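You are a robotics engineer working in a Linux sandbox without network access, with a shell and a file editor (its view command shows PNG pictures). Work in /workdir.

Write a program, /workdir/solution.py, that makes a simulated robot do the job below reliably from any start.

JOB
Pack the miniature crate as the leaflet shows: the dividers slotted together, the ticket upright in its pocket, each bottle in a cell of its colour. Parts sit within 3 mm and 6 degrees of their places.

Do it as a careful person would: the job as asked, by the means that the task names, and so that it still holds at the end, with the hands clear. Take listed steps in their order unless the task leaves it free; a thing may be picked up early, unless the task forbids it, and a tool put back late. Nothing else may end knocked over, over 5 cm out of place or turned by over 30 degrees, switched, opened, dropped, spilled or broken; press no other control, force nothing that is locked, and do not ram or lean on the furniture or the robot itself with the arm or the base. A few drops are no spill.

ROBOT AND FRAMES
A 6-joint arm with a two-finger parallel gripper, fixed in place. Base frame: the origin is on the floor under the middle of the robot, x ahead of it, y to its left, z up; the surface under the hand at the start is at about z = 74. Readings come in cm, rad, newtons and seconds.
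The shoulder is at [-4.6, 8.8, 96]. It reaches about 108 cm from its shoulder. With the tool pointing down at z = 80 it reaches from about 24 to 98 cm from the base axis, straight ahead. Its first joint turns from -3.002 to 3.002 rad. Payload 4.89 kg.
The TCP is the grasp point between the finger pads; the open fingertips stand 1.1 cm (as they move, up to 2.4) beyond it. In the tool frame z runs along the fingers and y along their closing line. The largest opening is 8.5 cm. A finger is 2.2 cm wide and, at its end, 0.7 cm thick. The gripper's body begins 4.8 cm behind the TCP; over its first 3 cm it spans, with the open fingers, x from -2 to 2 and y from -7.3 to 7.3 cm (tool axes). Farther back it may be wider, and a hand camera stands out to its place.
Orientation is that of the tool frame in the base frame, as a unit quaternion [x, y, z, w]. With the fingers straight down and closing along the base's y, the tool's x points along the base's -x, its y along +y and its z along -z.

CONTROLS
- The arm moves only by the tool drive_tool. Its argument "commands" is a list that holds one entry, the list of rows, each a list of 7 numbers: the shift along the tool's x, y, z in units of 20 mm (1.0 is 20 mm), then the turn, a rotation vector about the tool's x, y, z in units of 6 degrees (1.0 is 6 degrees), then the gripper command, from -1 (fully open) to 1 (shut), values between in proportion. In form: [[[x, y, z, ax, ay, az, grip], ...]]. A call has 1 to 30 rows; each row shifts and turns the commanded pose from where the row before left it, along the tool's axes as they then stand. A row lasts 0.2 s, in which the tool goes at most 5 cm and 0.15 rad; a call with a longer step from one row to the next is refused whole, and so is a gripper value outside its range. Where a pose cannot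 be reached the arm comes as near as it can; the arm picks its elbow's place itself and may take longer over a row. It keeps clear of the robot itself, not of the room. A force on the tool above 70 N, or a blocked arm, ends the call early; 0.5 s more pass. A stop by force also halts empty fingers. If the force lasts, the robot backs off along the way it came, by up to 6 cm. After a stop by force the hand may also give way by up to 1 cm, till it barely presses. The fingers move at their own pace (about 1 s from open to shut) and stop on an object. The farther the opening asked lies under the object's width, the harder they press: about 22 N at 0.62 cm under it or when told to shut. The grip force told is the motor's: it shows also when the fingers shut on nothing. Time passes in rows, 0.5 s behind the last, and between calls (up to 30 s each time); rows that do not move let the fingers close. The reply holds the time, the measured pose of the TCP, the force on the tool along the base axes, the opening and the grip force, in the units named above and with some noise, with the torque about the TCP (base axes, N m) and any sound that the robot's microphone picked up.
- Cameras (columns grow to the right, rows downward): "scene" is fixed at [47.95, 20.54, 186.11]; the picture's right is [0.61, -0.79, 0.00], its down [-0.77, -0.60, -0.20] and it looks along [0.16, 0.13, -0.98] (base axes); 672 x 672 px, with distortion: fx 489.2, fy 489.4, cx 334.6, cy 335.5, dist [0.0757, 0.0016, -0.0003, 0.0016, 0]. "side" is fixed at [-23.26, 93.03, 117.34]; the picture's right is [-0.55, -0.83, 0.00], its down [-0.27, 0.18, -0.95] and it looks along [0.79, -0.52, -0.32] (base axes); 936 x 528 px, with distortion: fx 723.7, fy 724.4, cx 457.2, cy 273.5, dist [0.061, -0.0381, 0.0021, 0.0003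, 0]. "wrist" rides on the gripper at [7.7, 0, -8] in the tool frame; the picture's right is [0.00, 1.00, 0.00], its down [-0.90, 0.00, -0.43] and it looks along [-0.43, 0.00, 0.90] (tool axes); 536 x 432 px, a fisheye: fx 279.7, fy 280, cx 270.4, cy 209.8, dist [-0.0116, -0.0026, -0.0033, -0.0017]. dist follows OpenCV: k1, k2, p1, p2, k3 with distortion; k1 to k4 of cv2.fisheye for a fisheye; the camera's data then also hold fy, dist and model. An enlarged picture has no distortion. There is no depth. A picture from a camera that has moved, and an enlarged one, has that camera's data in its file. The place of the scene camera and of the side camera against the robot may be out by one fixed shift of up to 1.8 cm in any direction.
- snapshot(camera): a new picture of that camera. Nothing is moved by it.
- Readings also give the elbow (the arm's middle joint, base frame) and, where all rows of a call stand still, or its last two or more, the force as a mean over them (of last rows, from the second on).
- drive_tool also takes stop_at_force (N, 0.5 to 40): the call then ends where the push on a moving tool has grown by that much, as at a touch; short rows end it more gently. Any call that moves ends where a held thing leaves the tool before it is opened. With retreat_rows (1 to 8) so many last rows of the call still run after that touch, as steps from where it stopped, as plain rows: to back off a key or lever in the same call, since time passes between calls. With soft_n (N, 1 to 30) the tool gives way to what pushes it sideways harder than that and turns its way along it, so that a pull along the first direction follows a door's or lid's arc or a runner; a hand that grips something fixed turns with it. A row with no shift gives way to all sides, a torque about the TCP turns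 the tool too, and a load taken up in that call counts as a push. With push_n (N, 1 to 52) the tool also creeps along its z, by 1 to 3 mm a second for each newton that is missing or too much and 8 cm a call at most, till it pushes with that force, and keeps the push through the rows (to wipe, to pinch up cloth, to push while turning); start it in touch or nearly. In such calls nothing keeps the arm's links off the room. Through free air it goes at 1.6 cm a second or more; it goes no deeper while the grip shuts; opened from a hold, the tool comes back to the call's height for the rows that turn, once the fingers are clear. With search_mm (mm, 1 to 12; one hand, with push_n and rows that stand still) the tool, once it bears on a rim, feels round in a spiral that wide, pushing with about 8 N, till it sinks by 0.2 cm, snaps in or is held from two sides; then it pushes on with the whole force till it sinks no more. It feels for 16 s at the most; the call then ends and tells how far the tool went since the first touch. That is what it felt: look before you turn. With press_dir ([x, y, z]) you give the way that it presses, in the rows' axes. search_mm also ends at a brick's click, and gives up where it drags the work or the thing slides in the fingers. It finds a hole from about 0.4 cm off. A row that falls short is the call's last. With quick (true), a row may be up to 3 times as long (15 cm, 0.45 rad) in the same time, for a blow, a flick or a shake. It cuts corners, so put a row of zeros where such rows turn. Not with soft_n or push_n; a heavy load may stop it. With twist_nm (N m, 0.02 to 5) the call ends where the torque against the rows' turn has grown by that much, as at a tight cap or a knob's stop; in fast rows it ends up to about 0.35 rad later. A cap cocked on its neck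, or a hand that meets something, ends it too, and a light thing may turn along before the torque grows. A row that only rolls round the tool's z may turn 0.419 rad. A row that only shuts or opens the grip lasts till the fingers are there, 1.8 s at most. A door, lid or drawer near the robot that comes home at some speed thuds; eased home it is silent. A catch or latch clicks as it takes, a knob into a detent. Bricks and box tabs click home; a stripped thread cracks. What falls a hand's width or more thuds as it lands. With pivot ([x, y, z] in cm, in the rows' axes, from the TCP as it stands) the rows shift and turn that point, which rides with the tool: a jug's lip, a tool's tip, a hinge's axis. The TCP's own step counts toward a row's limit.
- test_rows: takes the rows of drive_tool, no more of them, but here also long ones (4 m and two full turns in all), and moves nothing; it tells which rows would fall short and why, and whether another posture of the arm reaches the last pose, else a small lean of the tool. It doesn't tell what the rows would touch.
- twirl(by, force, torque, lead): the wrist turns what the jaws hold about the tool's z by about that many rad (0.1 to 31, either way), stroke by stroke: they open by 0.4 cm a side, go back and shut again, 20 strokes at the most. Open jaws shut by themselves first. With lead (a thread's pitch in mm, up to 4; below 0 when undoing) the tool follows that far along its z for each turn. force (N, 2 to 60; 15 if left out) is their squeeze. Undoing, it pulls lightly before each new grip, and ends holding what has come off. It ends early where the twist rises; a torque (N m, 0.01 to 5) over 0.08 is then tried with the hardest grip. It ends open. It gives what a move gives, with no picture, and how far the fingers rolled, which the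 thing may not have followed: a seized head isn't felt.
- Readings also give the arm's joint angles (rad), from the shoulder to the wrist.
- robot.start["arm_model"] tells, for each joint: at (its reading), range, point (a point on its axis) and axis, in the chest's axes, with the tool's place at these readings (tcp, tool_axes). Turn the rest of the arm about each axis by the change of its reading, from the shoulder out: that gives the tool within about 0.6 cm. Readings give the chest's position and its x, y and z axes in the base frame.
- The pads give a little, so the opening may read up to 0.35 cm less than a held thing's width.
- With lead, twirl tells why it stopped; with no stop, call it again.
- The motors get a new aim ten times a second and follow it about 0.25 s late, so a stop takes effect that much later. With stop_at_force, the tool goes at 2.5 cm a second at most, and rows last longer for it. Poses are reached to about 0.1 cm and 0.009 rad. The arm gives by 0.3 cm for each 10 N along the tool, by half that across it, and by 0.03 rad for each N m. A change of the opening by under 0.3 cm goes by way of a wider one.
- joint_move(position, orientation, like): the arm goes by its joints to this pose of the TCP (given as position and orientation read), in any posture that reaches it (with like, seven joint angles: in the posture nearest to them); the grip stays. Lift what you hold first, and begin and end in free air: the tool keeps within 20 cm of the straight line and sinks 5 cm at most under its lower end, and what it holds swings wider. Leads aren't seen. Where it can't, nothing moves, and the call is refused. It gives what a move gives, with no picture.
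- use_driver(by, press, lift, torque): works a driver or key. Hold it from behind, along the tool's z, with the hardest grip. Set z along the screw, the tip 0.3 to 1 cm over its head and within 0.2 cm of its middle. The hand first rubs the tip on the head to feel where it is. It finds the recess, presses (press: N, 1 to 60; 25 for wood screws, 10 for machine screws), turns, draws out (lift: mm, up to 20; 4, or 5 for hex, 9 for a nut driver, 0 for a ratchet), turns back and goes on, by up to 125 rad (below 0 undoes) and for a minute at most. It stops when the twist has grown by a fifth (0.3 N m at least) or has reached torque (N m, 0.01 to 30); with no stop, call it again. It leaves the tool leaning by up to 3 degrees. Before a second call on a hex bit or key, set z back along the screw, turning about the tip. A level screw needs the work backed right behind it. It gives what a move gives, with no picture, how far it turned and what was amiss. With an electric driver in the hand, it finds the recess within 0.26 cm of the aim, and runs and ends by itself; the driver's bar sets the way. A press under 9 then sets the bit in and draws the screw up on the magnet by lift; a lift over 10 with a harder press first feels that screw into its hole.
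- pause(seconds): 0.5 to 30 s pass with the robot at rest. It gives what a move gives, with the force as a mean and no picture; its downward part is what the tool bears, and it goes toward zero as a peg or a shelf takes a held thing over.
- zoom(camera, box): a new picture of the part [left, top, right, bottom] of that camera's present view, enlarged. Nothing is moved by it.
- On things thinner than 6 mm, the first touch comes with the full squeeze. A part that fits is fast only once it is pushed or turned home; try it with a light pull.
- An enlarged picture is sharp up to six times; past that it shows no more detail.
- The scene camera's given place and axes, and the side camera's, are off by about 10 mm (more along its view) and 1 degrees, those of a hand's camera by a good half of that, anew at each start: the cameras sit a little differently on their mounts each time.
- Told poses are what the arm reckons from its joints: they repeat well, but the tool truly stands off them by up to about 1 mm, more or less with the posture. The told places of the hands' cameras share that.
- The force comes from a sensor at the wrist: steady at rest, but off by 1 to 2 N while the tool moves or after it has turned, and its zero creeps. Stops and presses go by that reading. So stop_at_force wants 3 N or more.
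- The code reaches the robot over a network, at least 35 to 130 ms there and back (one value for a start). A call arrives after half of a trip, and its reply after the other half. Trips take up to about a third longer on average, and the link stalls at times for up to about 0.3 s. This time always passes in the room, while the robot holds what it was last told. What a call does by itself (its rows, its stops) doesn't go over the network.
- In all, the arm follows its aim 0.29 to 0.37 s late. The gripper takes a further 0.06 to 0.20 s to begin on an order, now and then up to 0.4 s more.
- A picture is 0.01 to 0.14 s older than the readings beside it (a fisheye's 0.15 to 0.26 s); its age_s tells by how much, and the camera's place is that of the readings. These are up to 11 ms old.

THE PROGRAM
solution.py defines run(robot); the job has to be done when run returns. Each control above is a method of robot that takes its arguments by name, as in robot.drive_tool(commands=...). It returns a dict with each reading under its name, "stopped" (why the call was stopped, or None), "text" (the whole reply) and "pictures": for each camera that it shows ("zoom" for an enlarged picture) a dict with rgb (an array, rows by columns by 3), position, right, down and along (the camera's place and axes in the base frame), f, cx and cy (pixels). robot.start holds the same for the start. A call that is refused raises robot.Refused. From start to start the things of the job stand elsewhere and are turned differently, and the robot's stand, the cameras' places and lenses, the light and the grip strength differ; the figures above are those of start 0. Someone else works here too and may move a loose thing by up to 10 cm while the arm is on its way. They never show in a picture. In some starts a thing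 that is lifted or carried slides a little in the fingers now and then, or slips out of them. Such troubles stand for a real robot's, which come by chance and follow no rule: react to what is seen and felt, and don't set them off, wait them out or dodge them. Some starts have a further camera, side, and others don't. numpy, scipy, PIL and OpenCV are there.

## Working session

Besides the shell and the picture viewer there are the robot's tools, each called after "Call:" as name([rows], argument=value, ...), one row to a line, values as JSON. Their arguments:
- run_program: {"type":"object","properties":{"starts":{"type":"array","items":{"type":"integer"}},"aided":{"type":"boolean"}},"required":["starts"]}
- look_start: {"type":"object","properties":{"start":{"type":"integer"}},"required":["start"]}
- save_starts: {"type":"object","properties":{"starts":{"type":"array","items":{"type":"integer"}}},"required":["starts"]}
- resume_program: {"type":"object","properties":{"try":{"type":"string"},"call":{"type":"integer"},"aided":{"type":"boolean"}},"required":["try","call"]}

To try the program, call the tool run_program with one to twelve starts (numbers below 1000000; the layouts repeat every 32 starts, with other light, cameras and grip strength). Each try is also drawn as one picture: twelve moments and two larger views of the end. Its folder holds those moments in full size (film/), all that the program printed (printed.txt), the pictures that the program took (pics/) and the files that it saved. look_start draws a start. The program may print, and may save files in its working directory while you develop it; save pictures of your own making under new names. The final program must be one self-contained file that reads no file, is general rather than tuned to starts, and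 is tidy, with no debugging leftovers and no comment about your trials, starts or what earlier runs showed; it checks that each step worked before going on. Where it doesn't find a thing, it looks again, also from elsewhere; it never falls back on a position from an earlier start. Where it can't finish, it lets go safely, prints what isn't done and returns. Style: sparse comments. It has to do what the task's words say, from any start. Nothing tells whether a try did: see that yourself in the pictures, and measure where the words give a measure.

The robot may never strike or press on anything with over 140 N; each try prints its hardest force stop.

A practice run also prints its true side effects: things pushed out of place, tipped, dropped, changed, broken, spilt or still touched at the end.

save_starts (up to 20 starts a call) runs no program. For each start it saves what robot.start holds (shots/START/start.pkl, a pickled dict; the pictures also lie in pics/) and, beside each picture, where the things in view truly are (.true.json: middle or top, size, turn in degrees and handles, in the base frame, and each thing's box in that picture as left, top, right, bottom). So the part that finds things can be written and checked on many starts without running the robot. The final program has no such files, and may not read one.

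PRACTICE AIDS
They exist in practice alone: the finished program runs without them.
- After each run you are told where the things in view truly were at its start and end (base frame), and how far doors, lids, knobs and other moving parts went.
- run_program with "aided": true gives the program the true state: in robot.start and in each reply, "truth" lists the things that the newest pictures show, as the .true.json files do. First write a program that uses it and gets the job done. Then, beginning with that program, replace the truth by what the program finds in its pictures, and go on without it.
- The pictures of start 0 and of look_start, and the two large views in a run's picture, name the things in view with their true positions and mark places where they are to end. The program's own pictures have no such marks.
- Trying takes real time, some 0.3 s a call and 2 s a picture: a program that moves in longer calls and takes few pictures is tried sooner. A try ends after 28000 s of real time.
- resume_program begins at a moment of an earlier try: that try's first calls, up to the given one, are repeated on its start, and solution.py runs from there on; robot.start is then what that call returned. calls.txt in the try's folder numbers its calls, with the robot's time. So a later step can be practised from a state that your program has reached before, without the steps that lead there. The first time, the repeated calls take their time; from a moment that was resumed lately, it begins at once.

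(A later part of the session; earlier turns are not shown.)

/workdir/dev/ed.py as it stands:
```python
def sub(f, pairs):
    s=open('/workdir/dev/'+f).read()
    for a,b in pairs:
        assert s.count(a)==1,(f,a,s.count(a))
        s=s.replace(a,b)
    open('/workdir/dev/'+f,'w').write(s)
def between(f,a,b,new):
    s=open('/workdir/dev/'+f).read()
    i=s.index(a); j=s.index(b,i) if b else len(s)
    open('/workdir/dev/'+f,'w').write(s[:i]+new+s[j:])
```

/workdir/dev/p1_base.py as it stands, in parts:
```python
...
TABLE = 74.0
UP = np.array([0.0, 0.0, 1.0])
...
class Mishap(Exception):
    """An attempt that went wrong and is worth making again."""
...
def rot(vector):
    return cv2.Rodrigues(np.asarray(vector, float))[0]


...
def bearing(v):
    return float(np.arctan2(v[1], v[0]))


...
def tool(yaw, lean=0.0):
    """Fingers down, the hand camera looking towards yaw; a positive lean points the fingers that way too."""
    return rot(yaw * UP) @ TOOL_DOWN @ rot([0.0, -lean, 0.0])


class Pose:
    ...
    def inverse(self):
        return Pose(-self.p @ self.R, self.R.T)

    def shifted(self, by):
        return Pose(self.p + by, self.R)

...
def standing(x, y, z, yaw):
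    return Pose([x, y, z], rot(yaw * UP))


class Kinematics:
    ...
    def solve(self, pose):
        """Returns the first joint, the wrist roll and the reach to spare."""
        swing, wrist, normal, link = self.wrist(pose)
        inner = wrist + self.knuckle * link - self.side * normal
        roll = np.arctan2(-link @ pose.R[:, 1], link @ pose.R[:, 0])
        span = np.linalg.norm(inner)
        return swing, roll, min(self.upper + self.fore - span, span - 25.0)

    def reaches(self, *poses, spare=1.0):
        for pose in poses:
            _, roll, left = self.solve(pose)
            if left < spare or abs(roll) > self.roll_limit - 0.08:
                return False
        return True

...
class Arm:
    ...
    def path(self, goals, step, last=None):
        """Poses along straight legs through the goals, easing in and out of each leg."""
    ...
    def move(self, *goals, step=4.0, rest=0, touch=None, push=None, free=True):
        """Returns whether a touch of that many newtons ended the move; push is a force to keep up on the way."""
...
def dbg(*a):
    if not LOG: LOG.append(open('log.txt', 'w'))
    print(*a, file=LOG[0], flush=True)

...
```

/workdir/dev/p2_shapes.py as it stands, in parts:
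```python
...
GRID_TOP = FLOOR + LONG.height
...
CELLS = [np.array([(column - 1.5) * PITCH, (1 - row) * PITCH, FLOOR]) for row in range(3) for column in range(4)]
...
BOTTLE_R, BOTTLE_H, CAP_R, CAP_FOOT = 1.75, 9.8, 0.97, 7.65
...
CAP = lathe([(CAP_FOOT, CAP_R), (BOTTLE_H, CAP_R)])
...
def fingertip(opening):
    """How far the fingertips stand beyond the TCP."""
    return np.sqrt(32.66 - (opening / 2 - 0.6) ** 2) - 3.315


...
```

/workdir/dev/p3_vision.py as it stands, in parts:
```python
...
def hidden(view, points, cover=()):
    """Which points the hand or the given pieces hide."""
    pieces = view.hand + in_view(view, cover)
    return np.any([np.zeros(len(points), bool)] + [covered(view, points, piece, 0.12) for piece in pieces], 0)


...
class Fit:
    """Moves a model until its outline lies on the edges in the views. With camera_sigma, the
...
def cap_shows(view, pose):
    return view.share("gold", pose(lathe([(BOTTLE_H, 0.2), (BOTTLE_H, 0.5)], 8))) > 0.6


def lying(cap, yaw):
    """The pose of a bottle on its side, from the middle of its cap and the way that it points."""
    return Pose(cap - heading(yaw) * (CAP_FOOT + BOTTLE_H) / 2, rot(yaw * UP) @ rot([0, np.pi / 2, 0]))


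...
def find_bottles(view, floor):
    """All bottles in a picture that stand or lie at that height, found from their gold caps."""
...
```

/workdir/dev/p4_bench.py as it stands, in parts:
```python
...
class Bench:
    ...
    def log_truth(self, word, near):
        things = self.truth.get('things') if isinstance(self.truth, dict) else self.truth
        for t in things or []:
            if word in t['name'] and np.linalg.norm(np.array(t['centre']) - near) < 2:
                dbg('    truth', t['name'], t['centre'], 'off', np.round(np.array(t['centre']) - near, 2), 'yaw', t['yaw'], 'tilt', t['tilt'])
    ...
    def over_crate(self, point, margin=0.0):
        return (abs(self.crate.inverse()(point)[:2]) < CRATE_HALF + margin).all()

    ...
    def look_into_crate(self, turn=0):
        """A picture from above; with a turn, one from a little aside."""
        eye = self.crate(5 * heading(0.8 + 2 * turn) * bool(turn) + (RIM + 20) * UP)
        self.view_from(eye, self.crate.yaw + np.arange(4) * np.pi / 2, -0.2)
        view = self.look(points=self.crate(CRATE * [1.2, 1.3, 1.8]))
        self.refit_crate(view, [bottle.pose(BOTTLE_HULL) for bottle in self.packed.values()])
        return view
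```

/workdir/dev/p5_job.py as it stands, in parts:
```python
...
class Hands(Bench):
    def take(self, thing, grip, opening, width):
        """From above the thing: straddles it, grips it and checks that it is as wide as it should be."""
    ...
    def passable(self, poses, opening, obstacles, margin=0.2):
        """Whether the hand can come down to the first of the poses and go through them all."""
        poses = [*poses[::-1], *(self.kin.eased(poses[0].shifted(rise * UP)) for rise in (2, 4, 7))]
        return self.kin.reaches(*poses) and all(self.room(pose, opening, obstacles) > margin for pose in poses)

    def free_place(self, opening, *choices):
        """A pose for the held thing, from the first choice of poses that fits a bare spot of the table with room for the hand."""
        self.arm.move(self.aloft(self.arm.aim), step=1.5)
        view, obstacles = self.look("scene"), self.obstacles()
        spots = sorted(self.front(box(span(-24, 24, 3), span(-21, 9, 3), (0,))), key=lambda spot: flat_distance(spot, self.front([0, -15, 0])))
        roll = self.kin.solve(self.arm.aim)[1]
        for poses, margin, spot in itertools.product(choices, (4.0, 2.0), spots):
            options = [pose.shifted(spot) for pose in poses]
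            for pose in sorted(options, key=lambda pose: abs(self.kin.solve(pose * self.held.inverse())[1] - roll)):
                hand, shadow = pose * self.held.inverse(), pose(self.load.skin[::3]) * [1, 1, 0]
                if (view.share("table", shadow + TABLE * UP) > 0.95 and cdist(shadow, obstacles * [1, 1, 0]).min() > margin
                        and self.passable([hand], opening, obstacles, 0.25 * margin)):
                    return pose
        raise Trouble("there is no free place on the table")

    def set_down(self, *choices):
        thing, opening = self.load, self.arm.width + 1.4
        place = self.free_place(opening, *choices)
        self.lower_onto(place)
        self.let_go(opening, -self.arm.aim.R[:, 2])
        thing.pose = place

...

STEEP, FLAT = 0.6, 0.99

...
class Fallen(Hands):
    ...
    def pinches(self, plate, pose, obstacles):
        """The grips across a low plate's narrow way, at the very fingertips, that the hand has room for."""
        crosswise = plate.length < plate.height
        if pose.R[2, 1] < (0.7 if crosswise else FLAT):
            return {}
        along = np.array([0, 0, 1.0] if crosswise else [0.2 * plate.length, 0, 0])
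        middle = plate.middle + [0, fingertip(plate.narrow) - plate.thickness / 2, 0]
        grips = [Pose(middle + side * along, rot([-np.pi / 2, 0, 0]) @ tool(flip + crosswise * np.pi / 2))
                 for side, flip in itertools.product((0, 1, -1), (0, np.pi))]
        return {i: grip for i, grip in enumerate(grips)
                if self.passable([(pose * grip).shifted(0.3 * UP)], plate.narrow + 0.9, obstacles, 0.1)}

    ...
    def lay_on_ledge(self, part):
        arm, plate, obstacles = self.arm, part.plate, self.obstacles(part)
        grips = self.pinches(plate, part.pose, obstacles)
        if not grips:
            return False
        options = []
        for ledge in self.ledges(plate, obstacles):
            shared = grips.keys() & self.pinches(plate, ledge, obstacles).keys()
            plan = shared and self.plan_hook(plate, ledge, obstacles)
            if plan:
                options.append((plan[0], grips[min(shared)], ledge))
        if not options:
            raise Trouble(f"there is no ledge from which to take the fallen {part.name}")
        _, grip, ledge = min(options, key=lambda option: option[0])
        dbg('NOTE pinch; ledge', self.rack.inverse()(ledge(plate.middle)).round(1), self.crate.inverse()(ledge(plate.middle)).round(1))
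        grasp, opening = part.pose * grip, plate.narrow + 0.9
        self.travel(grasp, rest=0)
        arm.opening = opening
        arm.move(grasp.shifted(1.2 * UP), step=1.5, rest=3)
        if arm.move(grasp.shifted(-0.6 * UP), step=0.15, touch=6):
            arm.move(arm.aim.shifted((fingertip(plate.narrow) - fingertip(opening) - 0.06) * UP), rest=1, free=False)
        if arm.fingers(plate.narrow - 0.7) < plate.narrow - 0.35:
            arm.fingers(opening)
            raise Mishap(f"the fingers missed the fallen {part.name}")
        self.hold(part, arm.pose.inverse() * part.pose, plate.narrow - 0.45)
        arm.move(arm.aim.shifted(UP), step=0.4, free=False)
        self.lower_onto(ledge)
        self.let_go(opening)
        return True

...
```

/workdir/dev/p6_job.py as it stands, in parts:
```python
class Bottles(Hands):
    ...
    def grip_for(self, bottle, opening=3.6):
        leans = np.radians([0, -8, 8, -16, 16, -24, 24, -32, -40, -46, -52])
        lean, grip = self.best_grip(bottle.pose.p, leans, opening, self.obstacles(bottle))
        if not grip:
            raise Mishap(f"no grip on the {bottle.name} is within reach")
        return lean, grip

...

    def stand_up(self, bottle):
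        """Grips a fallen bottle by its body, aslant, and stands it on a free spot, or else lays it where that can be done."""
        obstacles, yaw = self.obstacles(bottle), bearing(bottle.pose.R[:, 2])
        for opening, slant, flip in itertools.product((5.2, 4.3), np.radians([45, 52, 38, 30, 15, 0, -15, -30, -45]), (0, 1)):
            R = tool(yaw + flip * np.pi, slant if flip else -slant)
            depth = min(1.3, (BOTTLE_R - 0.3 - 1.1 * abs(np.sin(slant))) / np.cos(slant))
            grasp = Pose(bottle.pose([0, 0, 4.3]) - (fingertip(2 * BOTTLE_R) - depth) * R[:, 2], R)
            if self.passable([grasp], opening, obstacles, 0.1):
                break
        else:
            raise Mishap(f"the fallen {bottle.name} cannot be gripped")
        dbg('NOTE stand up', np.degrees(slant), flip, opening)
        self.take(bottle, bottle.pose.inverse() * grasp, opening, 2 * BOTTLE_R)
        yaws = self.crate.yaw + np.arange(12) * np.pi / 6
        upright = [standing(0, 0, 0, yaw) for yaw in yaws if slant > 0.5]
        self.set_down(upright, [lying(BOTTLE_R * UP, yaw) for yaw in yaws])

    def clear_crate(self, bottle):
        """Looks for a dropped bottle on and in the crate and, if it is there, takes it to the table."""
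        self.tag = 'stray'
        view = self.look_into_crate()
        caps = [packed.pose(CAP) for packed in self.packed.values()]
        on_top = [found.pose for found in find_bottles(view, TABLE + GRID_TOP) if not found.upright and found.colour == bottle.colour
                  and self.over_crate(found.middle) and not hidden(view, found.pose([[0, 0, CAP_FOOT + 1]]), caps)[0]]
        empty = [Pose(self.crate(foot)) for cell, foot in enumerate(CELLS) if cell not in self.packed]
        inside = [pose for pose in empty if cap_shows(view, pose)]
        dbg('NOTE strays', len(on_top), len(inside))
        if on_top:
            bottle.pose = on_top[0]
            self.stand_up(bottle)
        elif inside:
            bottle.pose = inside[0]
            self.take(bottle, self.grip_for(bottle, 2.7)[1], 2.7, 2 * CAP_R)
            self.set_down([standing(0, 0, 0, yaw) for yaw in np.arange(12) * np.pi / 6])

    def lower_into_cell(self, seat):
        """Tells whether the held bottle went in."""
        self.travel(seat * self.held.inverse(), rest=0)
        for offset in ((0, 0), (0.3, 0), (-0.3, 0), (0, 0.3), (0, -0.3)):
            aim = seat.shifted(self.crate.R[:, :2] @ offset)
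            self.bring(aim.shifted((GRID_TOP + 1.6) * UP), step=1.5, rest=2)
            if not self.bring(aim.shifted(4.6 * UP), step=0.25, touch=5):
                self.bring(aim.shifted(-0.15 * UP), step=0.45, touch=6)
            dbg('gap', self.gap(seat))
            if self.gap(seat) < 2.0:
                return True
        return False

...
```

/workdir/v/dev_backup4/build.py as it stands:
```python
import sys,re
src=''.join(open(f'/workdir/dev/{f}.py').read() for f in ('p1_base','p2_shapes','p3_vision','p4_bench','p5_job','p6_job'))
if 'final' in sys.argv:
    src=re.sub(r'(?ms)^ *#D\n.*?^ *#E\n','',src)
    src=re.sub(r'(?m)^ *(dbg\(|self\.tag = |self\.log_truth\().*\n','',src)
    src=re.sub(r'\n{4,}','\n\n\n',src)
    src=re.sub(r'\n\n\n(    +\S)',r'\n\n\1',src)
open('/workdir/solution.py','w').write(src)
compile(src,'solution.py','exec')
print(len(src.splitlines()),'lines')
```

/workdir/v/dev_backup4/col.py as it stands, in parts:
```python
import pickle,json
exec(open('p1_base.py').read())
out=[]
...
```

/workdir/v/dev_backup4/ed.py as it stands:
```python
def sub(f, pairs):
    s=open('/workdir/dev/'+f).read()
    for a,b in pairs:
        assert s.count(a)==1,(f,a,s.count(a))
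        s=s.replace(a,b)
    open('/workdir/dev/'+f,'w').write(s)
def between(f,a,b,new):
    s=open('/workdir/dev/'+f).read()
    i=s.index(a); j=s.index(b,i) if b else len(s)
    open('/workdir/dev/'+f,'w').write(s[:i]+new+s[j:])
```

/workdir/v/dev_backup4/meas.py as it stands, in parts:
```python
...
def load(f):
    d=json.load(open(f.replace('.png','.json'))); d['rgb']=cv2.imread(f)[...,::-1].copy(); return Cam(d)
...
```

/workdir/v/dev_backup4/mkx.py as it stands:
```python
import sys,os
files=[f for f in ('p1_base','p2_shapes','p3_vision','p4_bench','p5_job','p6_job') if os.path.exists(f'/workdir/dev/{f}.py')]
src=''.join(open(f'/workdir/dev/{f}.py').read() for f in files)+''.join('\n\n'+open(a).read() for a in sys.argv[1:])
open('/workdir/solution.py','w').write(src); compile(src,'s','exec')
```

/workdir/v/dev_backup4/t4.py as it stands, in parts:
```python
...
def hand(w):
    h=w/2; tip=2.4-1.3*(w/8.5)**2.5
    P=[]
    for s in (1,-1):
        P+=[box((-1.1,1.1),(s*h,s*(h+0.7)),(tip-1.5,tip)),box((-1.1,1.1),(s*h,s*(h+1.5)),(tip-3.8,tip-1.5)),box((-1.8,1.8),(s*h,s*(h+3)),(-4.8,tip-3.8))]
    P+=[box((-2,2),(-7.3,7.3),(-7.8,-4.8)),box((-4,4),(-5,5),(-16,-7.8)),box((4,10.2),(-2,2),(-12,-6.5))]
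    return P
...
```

```bash
cd /workdir/dev; cat > /tmp/e1.py <<'EOF'
import sys; sys.path.insert(0,'/workdir/dev')
from ed import *
sub('p5_job.py',[
("and self.passable([hand], opening, obstacles, 0.25 * margin)):","and self.kin.reaches(hand) and self.passable([hand.shifted(UP)], opening, obstacles, 1.05)):"),
("STEEP, FLAT = 0.6, 0.99","STEEP, FLAT, PINCH_LEAN = 0.6, 0.99, 0.3"),
('''"""The grips across a low plate's narrow way, at the very fingertips, that the hand has room for."""''',
 '''"""The grips across a low plate's narrow way, with the corners of the fingertips, that the hand has room for."""'''),
('''        middle = plate.middle + [0, fingertip(plate.narrow) - plate.thickness / 2, 0]
        grips = [Pose(middle + side * along, rot([-np.pi / 2, 0, 0]) @ tool(flip + crosswise * np.pi / 2))
                 for side, flip in itertools.product((0, 1, -1), (0, np.pi))]
''','''        middle = plate.middle + [0, 1.1 * np.sin(PINCH_LEAN) - plate.thickness / 2, 0]
        turns = [rot([-np.pi / 2, 0, 0]) @ tool(flip + crosswise * np.pi / 2, lean) for lean in (-PINCH_LEAN, PINCH_LEAN) for flip in (0, np.pi)]
        grips = [Pose(middle + side * along - fingertip(plate.narrow) * R[:, 2], R) for side in (0, 1, -1) for R in turns]
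'''),
("arm.move(arm.aim.shifted((fingertip(plate.narrow) - fingertip(opening) - 0.06) * UP), rest=1, free=False)",
 "arm.move(arm.aim.shifted((fingertip(opening) - fingertip(plate.narrow)) * grasp.R[:, 2] - 0.06 * UP), rest=1, free=False)"),
])
between('p6_job.py','    def stand_up(self, bottle):','    def lower_into_cell','''    def stand_up(self, bottle):
        """Grips a fallen bottle aslant and stands it on a free spot, or else lays it where that can be done."""
        obstacles, yaw = self.obstacles(bottle), bearing(bottle.pose.R[:, 2])
        spots = ((4.6, BOTTLE_R), (3.2, BOTTLE_R), (1.8, BOTTLE_R), (8.9, CAP_R))
        for slant, play, (along, radius), flip in itertools.product(np.radians([45, 52, 38, 30, 15, 0, -15, -30, -45]), (1.7, 0.7), spots, (0, 1)):
            R = tool(yaw + flip * np.pi, slant if flip else -slant)
            depth = min(0.7 * radius, (BOTTLE_R - 0.3 - 1.1 * abs(np.sin(slant))) / np.cos(slant))
            grasp = Pose(bottle.pose([0, 0, along]) - (fingertip(2 * radius) - depth) * R[:, 2], R)
            if self.passable([grasp], 2 * radius + play, obstacles, 0.05):
                break
        else:
            raise Mishap(f"the fallen {bottle.name} cannot be gripped")
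        dbg('NOTE stand up', np.degrees(slant), flip, play, along)
        self.take(bottle, bottle.pose.inverse() * grasp, 2 * radius + play, 2 * radius)
        yaws = self.crate.yaw + np.arange(12) * np.pi / 6
        upright = [standing(0, 0, 0, yaw) for yaw in yaws if slant > 0.5]
        self.set_down(upright, [lying(BOTTLE_R * UP, yaw) for yaw in yaws])

    def clear_crate(self, bottle):
        """Looks for a dropped bottle on and in the crate and, if it is there, takes it to the table."""
        self.tag = 'stray'
        view = self.look_into_crate()
        caps = [packed.pose(CAP) for packed in self.packed.values()]
        on_top = [found.pose for found in find_bottles(view, TABLE + GRID_TOP) if not found.upright and found.colour == bottle.colour
                  and self.over_crate(found.middle) and not hidden(view, found.pose([[0, 0, CAP_FOOT + 1]]), caps)[0]]
        empty = [Pose(self.crate(foot)) for cell, foot in enumerate(CELLS) if cell not in self.packed]
        inside = [pose for pose in empty if cap_shows(view, pose)]
        dbg('NOTE strays', len(on_top), len(inside))
        if on_top:
            views = [view, self.look_into_crate(1), self.look_into_crate(2)]
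            fit = Fit(views, bottle.pieces, on_top[0], np.array([1, 1, 1, 0.2, 0.2, 0]), (0.8, 0.5, 0.3, 0.15), bottle_edges)
            dbg('NOTE on top', fit.shift.round(2), round(fit.support, 2))
            self.log_truth(bottle.colour, fit.pose([0, 0, 4.9]))
            bottle.pose = fit.pose
            self.stand_up(bottle)
        elif inside:
            bottle.pose = inside[0]
            self.take(bottle, self.grip_for(bottle, 2.7)[1], 2.7, 2 * CAP_R)
            self.set_down([standing(0, 0, 0, yaw) for yaw in np.arange(12) * np.pi / 6])

''')
EOF
python3 /tmp/e1.py; python3 build.py; grep -E '^(NOTE|MISHAP)' /workdir/runs/021_start{6,10,14}/log.txt | cut -c1-170 | awk -F: '{c[$1]++; if (c[$1]<=9) print}'; python3 - <<'EOF'
import pickle
s=pickle.load(open('/workdir/shots/0/start.pkl','rb')); print(s['arm_model']['range'])
EOF
```

```text
1867 lines
/workdir/runs/021_start6/log.txt:NOTE INJECT ticket 0.53 0 call 194
/workdir/runs/021_start6/log.txt:MISHAP injected call 195
/workdir/runs/021_start6/log.txt:NOTE found ticket [  2.  -15.2   0.1] slope -1.0 roll -0.0
/workdir/runs/021_start6/log.txt:NOTE shove on_face True [-1.1 -2.2  0. ]
/workdir/runs/021_start6/log.txt:NOTE found ticket [  2.1 -17.    0.1] slope -0.0 roll 0.0
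/workdir/runs/021_start6/log.txt:NOTE pinch; ledge [ 29.8 -12.2   6.5] [7.4 0.  6.5]
/workdir/runs/021_start6/log.txt:MISHAP the fingers missed the fallen ticket call 225
/workdir/runs/021_start6/log.txt:NOTE found ticket [  2.1 -17.    0.1] slope -0.0 roll 0.0
/workdir/runs/021_start6/log.txt:NOTE pinch; ledge [ 29.8 -12.2   6.5] [7.4 0.  6.5]
/workdir/runs/021_start10/log.txt:NOTE INJECT long divider 0 0 call 68
/workdir/runs/021_start10/log.txt:MISHAP injected call 69
/workdir/runs/021_start10/log.txt:NOTE found long divider [-0.1  6.   3.6] slope 90.0 roll 0.0
/workdir/runs/021_start10/log.txt:NOTE INJECT white bottle 0.31 0.35 call 277
/workdir/runs/021_start10/log.txt:MISHAP injected call 278
/workdir/runs/021_start10/log.txt:NOTE strays 0 0
/workdir/runs/021_start10/log.txt:NOTE INJECT white bottle 1.0 0.35 call 367
/workdir/runs/021_start10/log.txt:MISHAP injected call 368
/workdir/runs/021_start10/log.txt:NOTE strays 1 1
/workdir/runs/021_start14/log.txt:NOTE INJECT short divider 0 0 call 108
/workdir/runs/021_start14/log.txt:MISHAP injected call 109
/workdir/runs/021_start14/log.txt:NOTE found short divider [0.2 2.  3.6] slope 90.0 roll 0.0
/workdir/runs/021_start14/log.txt:NOTE INJECT blue bottle 0.0 0.35 call 261
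/workdir/runs/021_start14/log.txt:MISHAP injected call 262
/workdir/runs/021_start14/log.txt:NOTE strays 0 0
/workdir/runs/021_start14/log.txt:NOTE INJECT white bottle 0.42 0.35 call 286
/workdir/runs/021_start14/log.txt:MISHAP injected call 287
/workdir/runs/021_start14/log.txt:NOTE strays 0 0
[[-2.96706, 2.96706], [-1.65806, 1.95477], [0.0, 0.0], [0.03491, 2.86234], [-1.15192, 4.76475], [-2.96706, 2.96706], [-3.05433, 3.05433]]
```

```bash
cd /workdir/dev; python3 - <<'EOF'
from ed import *
sub('p1_base.py',[("span - 25.0)","span - 22.0)")])
EOF
python3 mkx.py x_inject.py
```

```text
(no output)
```

Call:
run_program(starts=[6,10,14,11], aided=true)

```text
start 6: the program ran to its end; ended at 974 s after 504 calls; force stops 0; side effects: none; picture: runs/023_start6/film.png
truly, at the start (base frame, cm): long divider middle [38.2, 80.1, 77.6], turned -27.0 degrees; long divider middle [40.0, 83.7, 77.6], turned -27.0 degrees; short divider middle [32.8, 69.4, 77.6], turned -27.0 degrees; short divider middle [34.6, 72.9, 77.6], turned -27.0 degrees; short divider middle [36.4, 76.5, 77.6], turned -27.0 degrees; batch ticket middle [31.1, 65.9, 77.9], turned -27.0 degrees; round red miniature middle [83.7, 45.9, 78.9], turned -117.0 degrees; round blue miniature middle [76.1, 35.0, 78.9], turned -1.0 degrees; round white miniature middle [80.6, 40.0, 78.9], turned -13.0 degrees; round red miniature middle [71.6, 54.9, 78.9], turned 11.0 degrees; round blue miniature middle [44.6, 40.2, 78.9], turned -161.0 degrees; round white miniature middle [71.1, 25.3, 78.9], turned -67.0 degrees; round red miniature middle [68.4, 31.2, 78.9], turned -133.0 degrees; round blue miniature middle [67.0, 49.6, 78.9], turned -93.0 degrees; round white miniature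 middle [53.5, 37.8, 78.9], turned 125.0 degrees; round red miniature middle [46.8, 33.4, 78.9], turned 73.0 degrees
truly, at the end (base frame, cm): long divider middle [49.8, 54.0, 77.4], turned -45.0 degrees; long divider middle [52.6, 56.9, 77.4], turned -45.0 degrees; short divider middle [48.3, 58.3, 77.4], turned 45.0 degrees; short divider middle [54.1, 52.5, 77.4], turned -135.0 degrees; short divider middle [51.3, 55.4, 77.4], turned -135.0 degrees; batch ticket middle [46.4, 50.6, 78.7], turned 137.0 degrees; round red miniature middle [46.9, 53.8, 79.3], turned -71.0 degrees; round blue miniature middle [49.8, 51.0, 79.3], turned 34.0 degrees; round white miniature middle [49.8, 56.8, 79.3], turned 2.0 degrees; round red miniature middle [49.7, 62.6, 79.3], turned 27.0 degrees; round blue miniature middle [46.8, 59.6, 79.3], turned -101.0 degrees; round white miniature middle [52.7, 48.1, 79.3], turned -94.0 degrees; round red miniature middle [52.7, 54.1, 79.3], turned -99.0 degrees; round blue miniature middle [55.6, 51.1, 79.3], turned -78.0 degrees; round white miniature middle [55.6, 56.9, 79.3], turned 140.0 degrees; round red miniature middle [58.5, 53.9, 79.3], turned 90.0 degrees
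INJECT ticket 0.53 0 call 199
Trying again: injected.
Trying again: the fingers missed the fallen ticket.
INJECT white bottle 1.0 0.0 call 397
Trying again: injected.
Trying again: the blue bottle is not where it was.
INJECT blue bottle 1.0 0.35 call 451
Trying again: injected.
The crate is packed.

start 10: the program ran to its end; ended at 813 s after 447 calls; force stops 0; side effects: none; picture: runs/023_start10/film.png
truly, at the start (base frame, cm): long divider middle [38.9, 79.6, 77.6], turned -40.0 degrees; long divider middle [41.5, 82.6, 77.6], turned -40.0 degrees; short divider middle [31.1, 70.4, 77.6], turned -40.0 degrees; short divider middle [33.7, 73.5, 77.6], turned -40.0 degrees; short divider middle [36.3, 76.5, 77.6], turned -40.0 degrees; batch ticket middle [28.6, 67.5, 77.9], turned -40.0 degrees; round red miniature middle [87.9, 30.2, 78.9], turned 49.0 degrees; round blue miniature middle [84.4, 39.8, 78.9], turned 54.0 degrees; round white miniature middle [68.5, 44.4, 78.9], turned 26.0 degrees; round red miniature middle [42.6, 47.5, 78.9], turned 73.0 degrees; round blue miniature middle [71.7, 49.4, 78.9], turned 142.0 degrees; round white miniature middle [78.7, 42.6, 78.9], turned 7.0 degrees; round red miniature middle [69.9, 35.3, 78.9], turned 115.0 degrees; round blue miniature middle [80.4, 21.6, 78.9], turned -12.0 degrees; round white miniature middle [71.0, 59.5, 78.9], turned -176.0 degrees; round red miniature middle [62.2, 66.0, 78.9], turned 88.0 degrees
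truly, at the end (base frame, cm): long divider middle [49.9, 54.0, 77.4], turned -45.0 degrees; long divider middle [52.8, 56.9, 77.4], turned -45.0 degrees; short divider middle [48.4, 58.4, 77.4], turned -135.0 degrees; short divider middle [54.2, 52.6, 77.4], turned -135.0 degrees; short divider middle [51.3, 55.5, 77.4], turned -135.0 degrees; batch ticket middle [46.4, 50.6, 78.7], turned -44.0 degrees; round red miniature middle [47.0, 54.0, 79.3], turned 63.0 degrees; round blue miniature middle [55.7, 51.2, 79.3], turned 69.0 degrees; round white miniature middle [49.8, 56.9, 79.3], turned 56.0 degrees; round red miniature middle [49.9, 62.7, 79.3], turned 73.0 degrees; round blue miniature middle [47.0, 59.8, 79.3], turned 112.0 degrees; round white miniature middle [43.9, 56.9, 79.3], turned 67.0 degrees; round red miniature middle [52.7, 54.1, 79.3], turned 145.0 degrees; round blue miniature middle [49.8, 51.0, 79.3], turned -27.0 degrees; round white miniature middle [55.7, 56.9, 79.3], turned -176.0 degrees; round red miniature middle [58.5, 54.0, 79.3], turned 88.0 degrees
INJECT long divider 0 0 call 68
Trying again: injected.
INJECT white bottle 0.31 0.35 call 264
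Trying again: injected.
INJECT white bottle 1.0 0.35 call 367
Trying again: injected.
The crate is packed.

start 14: the program ran to its end; ended at 842 s after 470 calls; force stops 0; side effects: none; picture: runs/023_start14/film.png
truly, at the start (base frame, cm): long divider middle [32.1, 83.6, 77.6], turned -42.0 degrees; long divider middle [34.8, 86.6, 77.6], turned -42.0 degrees; short divider middle [24.1, 74.7, 77.6], turned -42.0 degrees; short divider middle [26.8, 77.7, 77.6], turned -42.0 degrees; short divider middle [29.5, 80.6, 77.6], turned -42.0 degrees; batch ticket middle [21.5, 71.8, 77.9], turned -42.0 degrees; round red miniature middle [73.4, 56.1, 78.9], turned 127.0 degrees; round blue miniature middle [61.6, 34.5, 78.9], turned -175.0 degrees; round white miniature middle [58.5, 54.8, 78.9], turned 119.0 degrees; round red miniature middle [41.9, 55.7, 78.9], turned 72.0 degrees; round blue miniature middle [30.4, 54.8, 78.9], turned -159.0 degrees; round white miniature middle [64.7, 51.2, 78.9], turned 74.0 degrees; round red miniature middle [78.8, 47.3, 78.9], turned -103.0 degrees; round blue miniature middle [75.9, 38.7, 78.9], turned 25.0 degrees; round white miniature middle [81.8, 58.9, 78.9], turned -87.0 degrees; round red miniature middle [64.8, 64.3, 78.9], turned -23.0 degrees
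truly, at the end (base frame, cm): long divider middle [46.4, 64.8, 77.4], turned -45.0 degrees; long divider middle [49.3, 67.7, 77.4], turned -45.0 degrees; short divider middle [44.9, 69.1, 77.4], turned -135.0 degrees; short divider middle [50.7, 63.3, 77.4], turned -135.0 degrees; short divider middle [47.8, 66.2, 77.4], turned -135.0 degrees; batch ticket middle [43.0, 61.4, 78.7], turned -45.0 degrees; round red miniature middle [43.4, 64.7, 79.3], turned -155.0 degrees; round blue miniature middle [52.2, 61.8, 79.3], turned -145.0 degrees; round white miniature middle [49.2, 59.0, 79.3], turned -74.0 degrees; round red miniature middle [55.0, 64.7, 79.3], turned 72.0 degrees; round blue miniature middle [43.5, 70.6, 79.3], turned -119.0 degrees; round white miniature middle [52.2, 67.6, 79.3], turned 89.0 degrees; round red miniature middle [49.1, 64.7, 79.3], turned -73.0 degrees; round blue miniature middle [46.3, 61.8, 79.3], turned 25.0 degrees; round white miniature middle [40.6, 67.7, 79.3], turned -72.0 degrees; round red miniature middle [46.4, 73.4, 79.3], turned -8.0 degrees
INJECT short divider 0 0 call 96
Trying again: injected.
INJECT blue bottle 0.0 0.35 call 249
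Trying again: injected.
INJECT white bottle 0.42 0.35 call 274
Trying again: injected.
Trying again: the fingers missed the white bottle.
Trying again: the white bottle is not where it was.
The crate is packed.

start 11: the program ran to its end; ended at 839 s after 459 calls; force stops 0; side effects: none; picture: runs/023_start11/film.png
truly, at the start (base frame, cm): long divider middle [25.5, 75.7, 77.6], turned -35.0 degrees; long divider middle [27.8, 78.9, 77.6], turned -35.0 degrees; short divider middle [18.6, 65.8, 77.6], turned -35.0 degrees; short divider middle [20.9, 69.1, 77.6], turned -35.0 degrees; short divider middle [23.2, 72.4, 77.6], turned -35.0 degrees; batch ticket middle [16.4, 62.7, 77.9], turned -35.0 degrees; round red miniature middle [62.2, 19.5, 78.9], turned -17.0 degrees; round blue miniature middle [71.4, 22.1, 78.9], turned 15.0 degrees; round white miniature middle [94.3, 52.5, 78.9], turned 84.0 degrees; round red miniature middle [51.1, 73.3, 78.9], turned -116.0 degrees; round blue miniature middle [55.4, 38.4, 78.9], turned 8.0 degrees; round white miniature middle [80.8, 35.3, 78.9], turned 104.0 degrees; round red miniature middle [56.6, 68.6, 78.9], turned 122.0 degrees; round blue miniature middle [69.1, 35.1, 78.9], turned 153.0 degrees; round white miniature middle [70.8, 54.4, 78.9], turned 68.0 degrees; round red miniature middle [37.9, 38.8, 78.9], turned -108.0 degrees
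truly, at the end (base frame, cm): long divider middle [46.3, 57.5, 77.4], turned -45.0 degrees; long divider middle [49.2, 60.4, 77.4], turned -45.0 degrees; short divider middle [44.9, 61.8, 77.4], turned -135.0 degrees; short divider middle [50.7, 56.1, 77.4], turned -135.0 degrees; short divider middle [47.7, 58.9, 77.4], turned -135.0 degrees; batch ticket middle [42.9, 54.0, 78.7], turned -45.0 degrees; round red miniature middle [43.4, 57.4, 79.3], turned 0.0 degrees; round blue miniature middle [52.1, 54.5, 79.3], turned 46.0 degrees; round white miniature middle [49.2, 51.7, 79.3], turned 129.0 degrees; round red miniature middle [55.0, 57.4, 79.3], turned -131.0 degrees; round blue miniature middle [49.2, 63.4, 79.3], turned 23.0 degrees; round white miniature middle [40.5, 60.3, 79.3], turned 118.0 degrees; round red miniature middle [46.2, 66.2, 79.3], turned 122.0 degrees; round blue miniature middle [43.6, 63.2, 79.3], turned 138.0 degrees; round white miniature middle [46.3, 60.4, 79.3], turned 98.0 degrees; round red miniature middle [49.1, 57.6, 79.3], turned -93.0 degrees
INJECT short divider 0.0 0 call 94
Trying again: injected.
INJECT blue bottle 1.0 0.0 call 355
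Trying again: injected.
INJECT red bottle 0.61 0.0 call 403
Trying again: injected.
The crate is packed.
```

```bash
cd /workdir/dev; python3 ev.py 23 | cut -c1-160
```

```text
== /workdir/runs/023_start10
118 NOTE INJECT long divider 0 0 call 68 t 97.8
120 MISHAP injected call 69 t 99.0
138 NOTE found long divider [-0.1  6.   3.6] slope 90.0 roll 0.0 t 114.5
184  gap 0.00 catches 1
464  slide round red miniature [4.22, 6.91, 4.84] -> [-4.02, 1.09, 17.66] tilt 0 t 417.6 421.0
465  slide round red miniature [-4.02, 1.09, 17.66] -> [-3.98, 1.09, 13.24] tilt 0 t 421.0 423.2
466  slide round red miniature [-3.98, 1.09, 13.24] -> [-3.96, 1.11, 9.89] tilt 0 t 423.2 426.7
467  slide round red miniature [-3.96, 1.11, 9.89] -> [-3.96, 1.09, 5.23] tilt 0 t 426.7 429.7
482  slide batch ticket [-10.61, -1.9, 5.44] -> [-6.22, 1.57, 18.23] tilt 0 t 442.5 445.4
483  slide batch ticket [-6.22, 1.57, 18.23] -> [-4.22, 7.51, 17.39] tilt 0 t 445.4 447.4
484 NOTE INJECT white bottle 0.31 0.35 call 264 t 447.4
486 MISHAP injected call 265 t 448.8
492 NOTE strays 0 0 t 452.3
620 NOTE stand up 45.0 0 1.7 4.6 t 610.5
626  slide batch ticket [12.18, 12.07, 9.23] -> [3.11, 12.1, 18.25] tilt 0 t 623.4 626.3
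629  slide batch ticket [3.11, 12.1, 18.25] -> [7.35, 6.99, 14.2] tilt 0 t 626.3 630.5
630  slide batch ticket [7.35, 6.99, 14.2] -> [-0.68, 7.04, 6.13] tilt 0 t 630.5 633.3
631  slide batch ticket [-0.68, 7.04, 6.13] -> [-2.84, 7.02, 4.18] tilt 0 t 633.3 637.6
643  slide round blue miniature [-2.06, 7.89, 5.4] -> [-3.41, 2.09, 17.6] tilt 0 t 650.2 654.4
644  slide round blue miniature [-3.41, 2.09, 17.6] -> [-7.03, -2.74, 16.46] tilt 0 t 654.4 656.4
645 NOTE INJECT white bottle 1.0 0.35 call 367 t 656.4
647 MISHAP injected call 368 t 657.6
653 NOTE strays 1 0 t 661.1
662 NOTE on top [ 1.45 -0.5   0.17 -0.12 -0.31  0.  ] 0.3 t 665.4
663 NOTE stand up 45.0 0 1.7 8.9 t 665.4
669  slide batch ticket [-3.63, -1.88, 4.77] -> [-9.09, -1.91, 10.23] tilt 0 t 675.6 678.0
672  slide batch ticket [-9.09, -1.91, 10.23] -> [4.88, 6.98, 20.4] tilt 0 t 678.0 681.8
673  slide batch ticket [4.88, 6.98, 20.4] -> [-0.43, 6.84, 10.06] tilt 0 t 681.8 684.6
674  slide batch ticket [-0.43, 6.84, 10.06] -> [-1.66, 6.87, 7.53] tilt 0 t 684.6 688.6
748  slide round blue miniature [0.09, 8.43, 5.4] -> [3.04, 2.91, 17.58] tilt 0 t 785.0 788.8
749  slide round blue miniature [3.04, 2.91, 17.58] -> [3.0, -2.99, 13.14] tilt 0 t 788.8 791.0
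750  slide round blue miniature [3.0, -2.99, 13.14] -> [2.98, -2.98, 9.86] tilt 0 t 791.0 794.5
751  slide round blue miniature [2.98, -2.98, 9.86] -> [2.98, -2.9, 5.23] tilt 0 t 794.5 797.5
  end t 813.2
== /workdir/runs/023_start11
170 NOTE INJECT short divider 0.0 0 call 94 t 140.3
172 MISHAP injected call 95 t 141.4
190 NOTE found short divider [0.3 5.1 2.3] slope -0.0 roll 0.0 t 156.4
199 NOTE pinch; ledge [20.1  6.5  6.6] [-7.7  0.   6.6] t 156.4
232 NOTE found short divider [20.1  6.4  6.5] slope -0.0 roll -0.0 t 211.2
236 NOTE hook t 211.2
250 NOTE regrip 0.78 t 246.2
539  slide round blue miniature [-3.06, -5.11, 5.22] -> [-4.17, 0.85, 17.63] tilt 0 t 509.4 513.1
540  slide round blue miniature [-4.17, 0.85, 17.63] -> [-4.14, 0.9, 13.24] tilt 0 t 513.1 515.2
541  slide round blue miniature [-4.14, 0.9, 13.24] -> [-4.13, 0.96, 9.89] tilt 0 t 515.2 518.7
542  slide round blue miniature [-4.13, 0.96, 9.89] -> [-4.13, 0.98, 5.2] tilt 0 t 518.7 521.8
637  slide round red miniature [8.68, -5.12, 5.11] -> [-2.7, -3.03, 17.47] tilt 0 t 634.3 639.2
638 NOTE INJECT blue bottle 1.0 0.0 call 355 t 639.2
640 MISHAP injected call 356 t 640.4
646 NOTE strays 0 1 t 644.1
652  slide round red miniature [-2.76, -2.86, 5.23] -> [-2.77, -2.92, 17.67] tilt 0 t 653.0 655.9
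655  slide batch ticket [-2.77, -2.92, 17.67] -> [-5.53, -5.73, 18.28] tilt 0 t 655.9 658.4
656  slide batch ticket [-5.53, -5.73, 18.28] -> [-5.53, -5.7, 8.42] tilt 0 t 658.4 660.9
657  slide batch ticket [-5.53, -5.7, 8.42] -> [-5.52, -5.72, 5.44] tilt 0 t 660.9 665.0
713 NOTE INJECT red bottle 0.61 0.0 call 403 t 735.8
715 MISHAP injected call 404 t 737.1
721 NOTE strays 0 0 t 740.5
761  slide round red miniature [-7.97, -0.09, 5.36] -> [0.02, 4.06, 17.56] tilt 0 t 782.5 785.8
762  slide round red miniature [0.02, 4.06, 17.56] -> [0.03, 4.07, 13.19] tilt 0 t 785.8 787.9
763  slide round red miniature [0.03, 4.07, 13.19] -> [0.03, 4.08, 9.84] tilt 0 t 787.9 791.4
764  slide round red miniature [0.03, 4.08, 9.84] -> [-0.03, 4.06, 5.16] tilt 0 t 791.4 794.3
  end t 839.3
== /workdir/runs/023_start14
153  gap -0.03 catches 1
174 NOTE INJECT short divider 0 0 call 96 t 148.0
176 MISHAP injected call 97 t 149.0
194 NOTE found short divider [0.  2.  3.6] slope 90.0 roll 0.0 t 160.3
466 NOTE INJECT blue bottle 0.0 0.35 call 249 t 404.8
468 MISHAP injected call 250 t 405.8
474 NOTE strays 0 0 t 409.2
486  slide round red miniature [-2.92, -5.5, 5.21] -> [-3.85, 1.02, 17.55] tilt 0 t 418.6 422.8
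487  slide round red miniature [-3.85, 1.02, 17.55] -> [-3.87, 1.05, 13.2] tilt 0 t 422.8 425.0
488  slide round red miniature [-3.87, 1.05, 13.2] -> [-3.9, 0.97, 9.85] tilt 0 t 425.0 428.5
489  slide round red miniature [-3.9, 0.97, 9.85] -> [-3.89, 0.95, 5.21] tilt 0 t 428.5 431.3
507 NOTE INJECT white bottle 0.42 0.35 call 274 t 448.0
509 MISHAP injected call 275 t 449.0
515 NOTE strays 0 0 t 452.4
564 NOTE stand up 45.0 0 1.7 4.6 t 506.5
590  slide round blue miniature [0.11, 0.04, 5.16] -> [0.16, 0.08, 5.51] tilt 0 t 547.6 553.4
593  gap 0.33 catches 0
605 NOTE stand up 29.999999999999996 0 1.7 1.8 t 567.3
625 NOTE stand up 45.0 0 1.7 4.6 t 603.1
632 MISHAP the fingers missed the white bottle call 352 t 611.6
643  slide round blue miniature [-10.48, -2.83, 5.14] -> [2.98, 2.95, 17.42] tilt 0 t 621.9 626.8
644  slide round blue miniature [2.98, 2.95, 17.42] -> [2.97, 2.92, 13.19] tilt 0 t 626.8 628.9
645  slide round blue miniature [2.97, 2.92, 13.19] -> [2.9, 2.94, 9.85] tilt 0 t 628.9 632.4
646  slide round blue miniature [2.9, 2.94, 9.85] -> [2.92, 2.93, 5.11] tilt 0 t 632.4 635.3
700 MISHAP the white bottle is not where it was call 394 t 691.4
772 NOTE stand up 45.0 0 1.7 3.2 t 778.8
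796  slide round white miniature [-0.03, -0.06, 5.16] -> [0.02, 0.03, 5.49] tilt 1 t 813.5 817.2
800  gap 0.34 catches 0
  end t 842.4
== /workdir/runs/023_start6
66  slide long divider [-0.08, 0.01, 2.4] -> [0.05, 0.01, 2.81] tilt 0 t 46.0 52.1
105  gap 0.43 catches 1
178  slide short divider [-0.01, 0.0, 2.38] -> [0.02, 0.03, 3.03] tilt 0 t 148.1 155.7
221  gap 0.63 catches 0
371 NOTE INJECT ticket 0.53 0 call 199 t 325.8
373 MISHAP injected call 200 t 327.5
395 NOTE found ticket [ -2.4 -16.7  -0. ] slope 0.0 roll -0.02 t 349.2
415 NOTE pinch; ledge [ 29.8 -12.3   6.5] [7.4 0.  6.5] t 349.2
423 MISHAP the fingers missed the fallen ticket call 216 t 373.2
445 NOTE found ticket [ -2.1 -16.7   0. ] slope -0.0 roll -0.0 t 397.7
465 NOTE pinch; ledge [ 29.8 -12.2   6.5] [7.4 0.  6.5] t 397.7
498 NOTE found ticket [ 29.9 -12.3   6.4] slope -0.0 roll 0.01 t 457.6
502 NOTE hook t 457.6
515 NOTE regrip 0.45 t 486.1
558  gap -0.01 catches 1
596  slide round red miniature [-7.43, 9.64, 4.86] -> [-3.99, 0.2, 17.7] tilt 0 t 567.2 570.8
597  slide round red miniature [-3.99, 0.2, 17.7] -> [-4.09, 0.24, 13.26] tilt 0 t 570.8 573.0
598  slide round red miniature [-4.09, 0.24, 13.26] -> [-4.07, 0.26, 9.92] tilt 0 t 573.0 576.5
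599  slide round red miniature [-4.07, 0.26, 9.92] -> [-4.15, 0.26, 5.21] tilt 0 t 576.5 579.5
639  slide round red miniature [-0.09, 0.1, 5.2] -> [-0.14, 0.04, 5.53] tilt 0 t 620.0 624.2
643  gap 0.33 catches 0
740 NOTE INJECT white bottle 1.0 0.0 call 397 t 760.3
742 MISHAP injected call 398 t 761.7
748 NOTE strays 0 1 t 765.9
773  slide round blue miniature [-0.51, 7.61, 5.3] -> [-3.72, -1.21, 17.68] tilt 0 t 800.8 806.6
774  slide round blue miniature [-3.72, -1.21, 17.68] -> [-3.71, -1.07, 13.29] tilt 0 t 806.6 808.8
775  slide round blue miniature [-3.71, -1.07, 13.29] -> [-3.73, -1.07, 9.97] tilt 0 t 808.8 812.4
776  slide round blue miniature [-3.73, -1.07, 9.97] -> [-3.72, -1.07, 5.28] tilt 0 t 812.4 815.4
808 MISHAP the blue bottle is not where it was call 442 t 851.3
824 NOTE INJECT blue bottle 1.0 0.35 call 451 t 869.4
826 MISHAP injected call 452 t 870.6
832 NOTE strays 0 0 t 874.6
841 NOTE stand up 45.0 0 1.7 4.6 t 879.0
  end t 973.7
```

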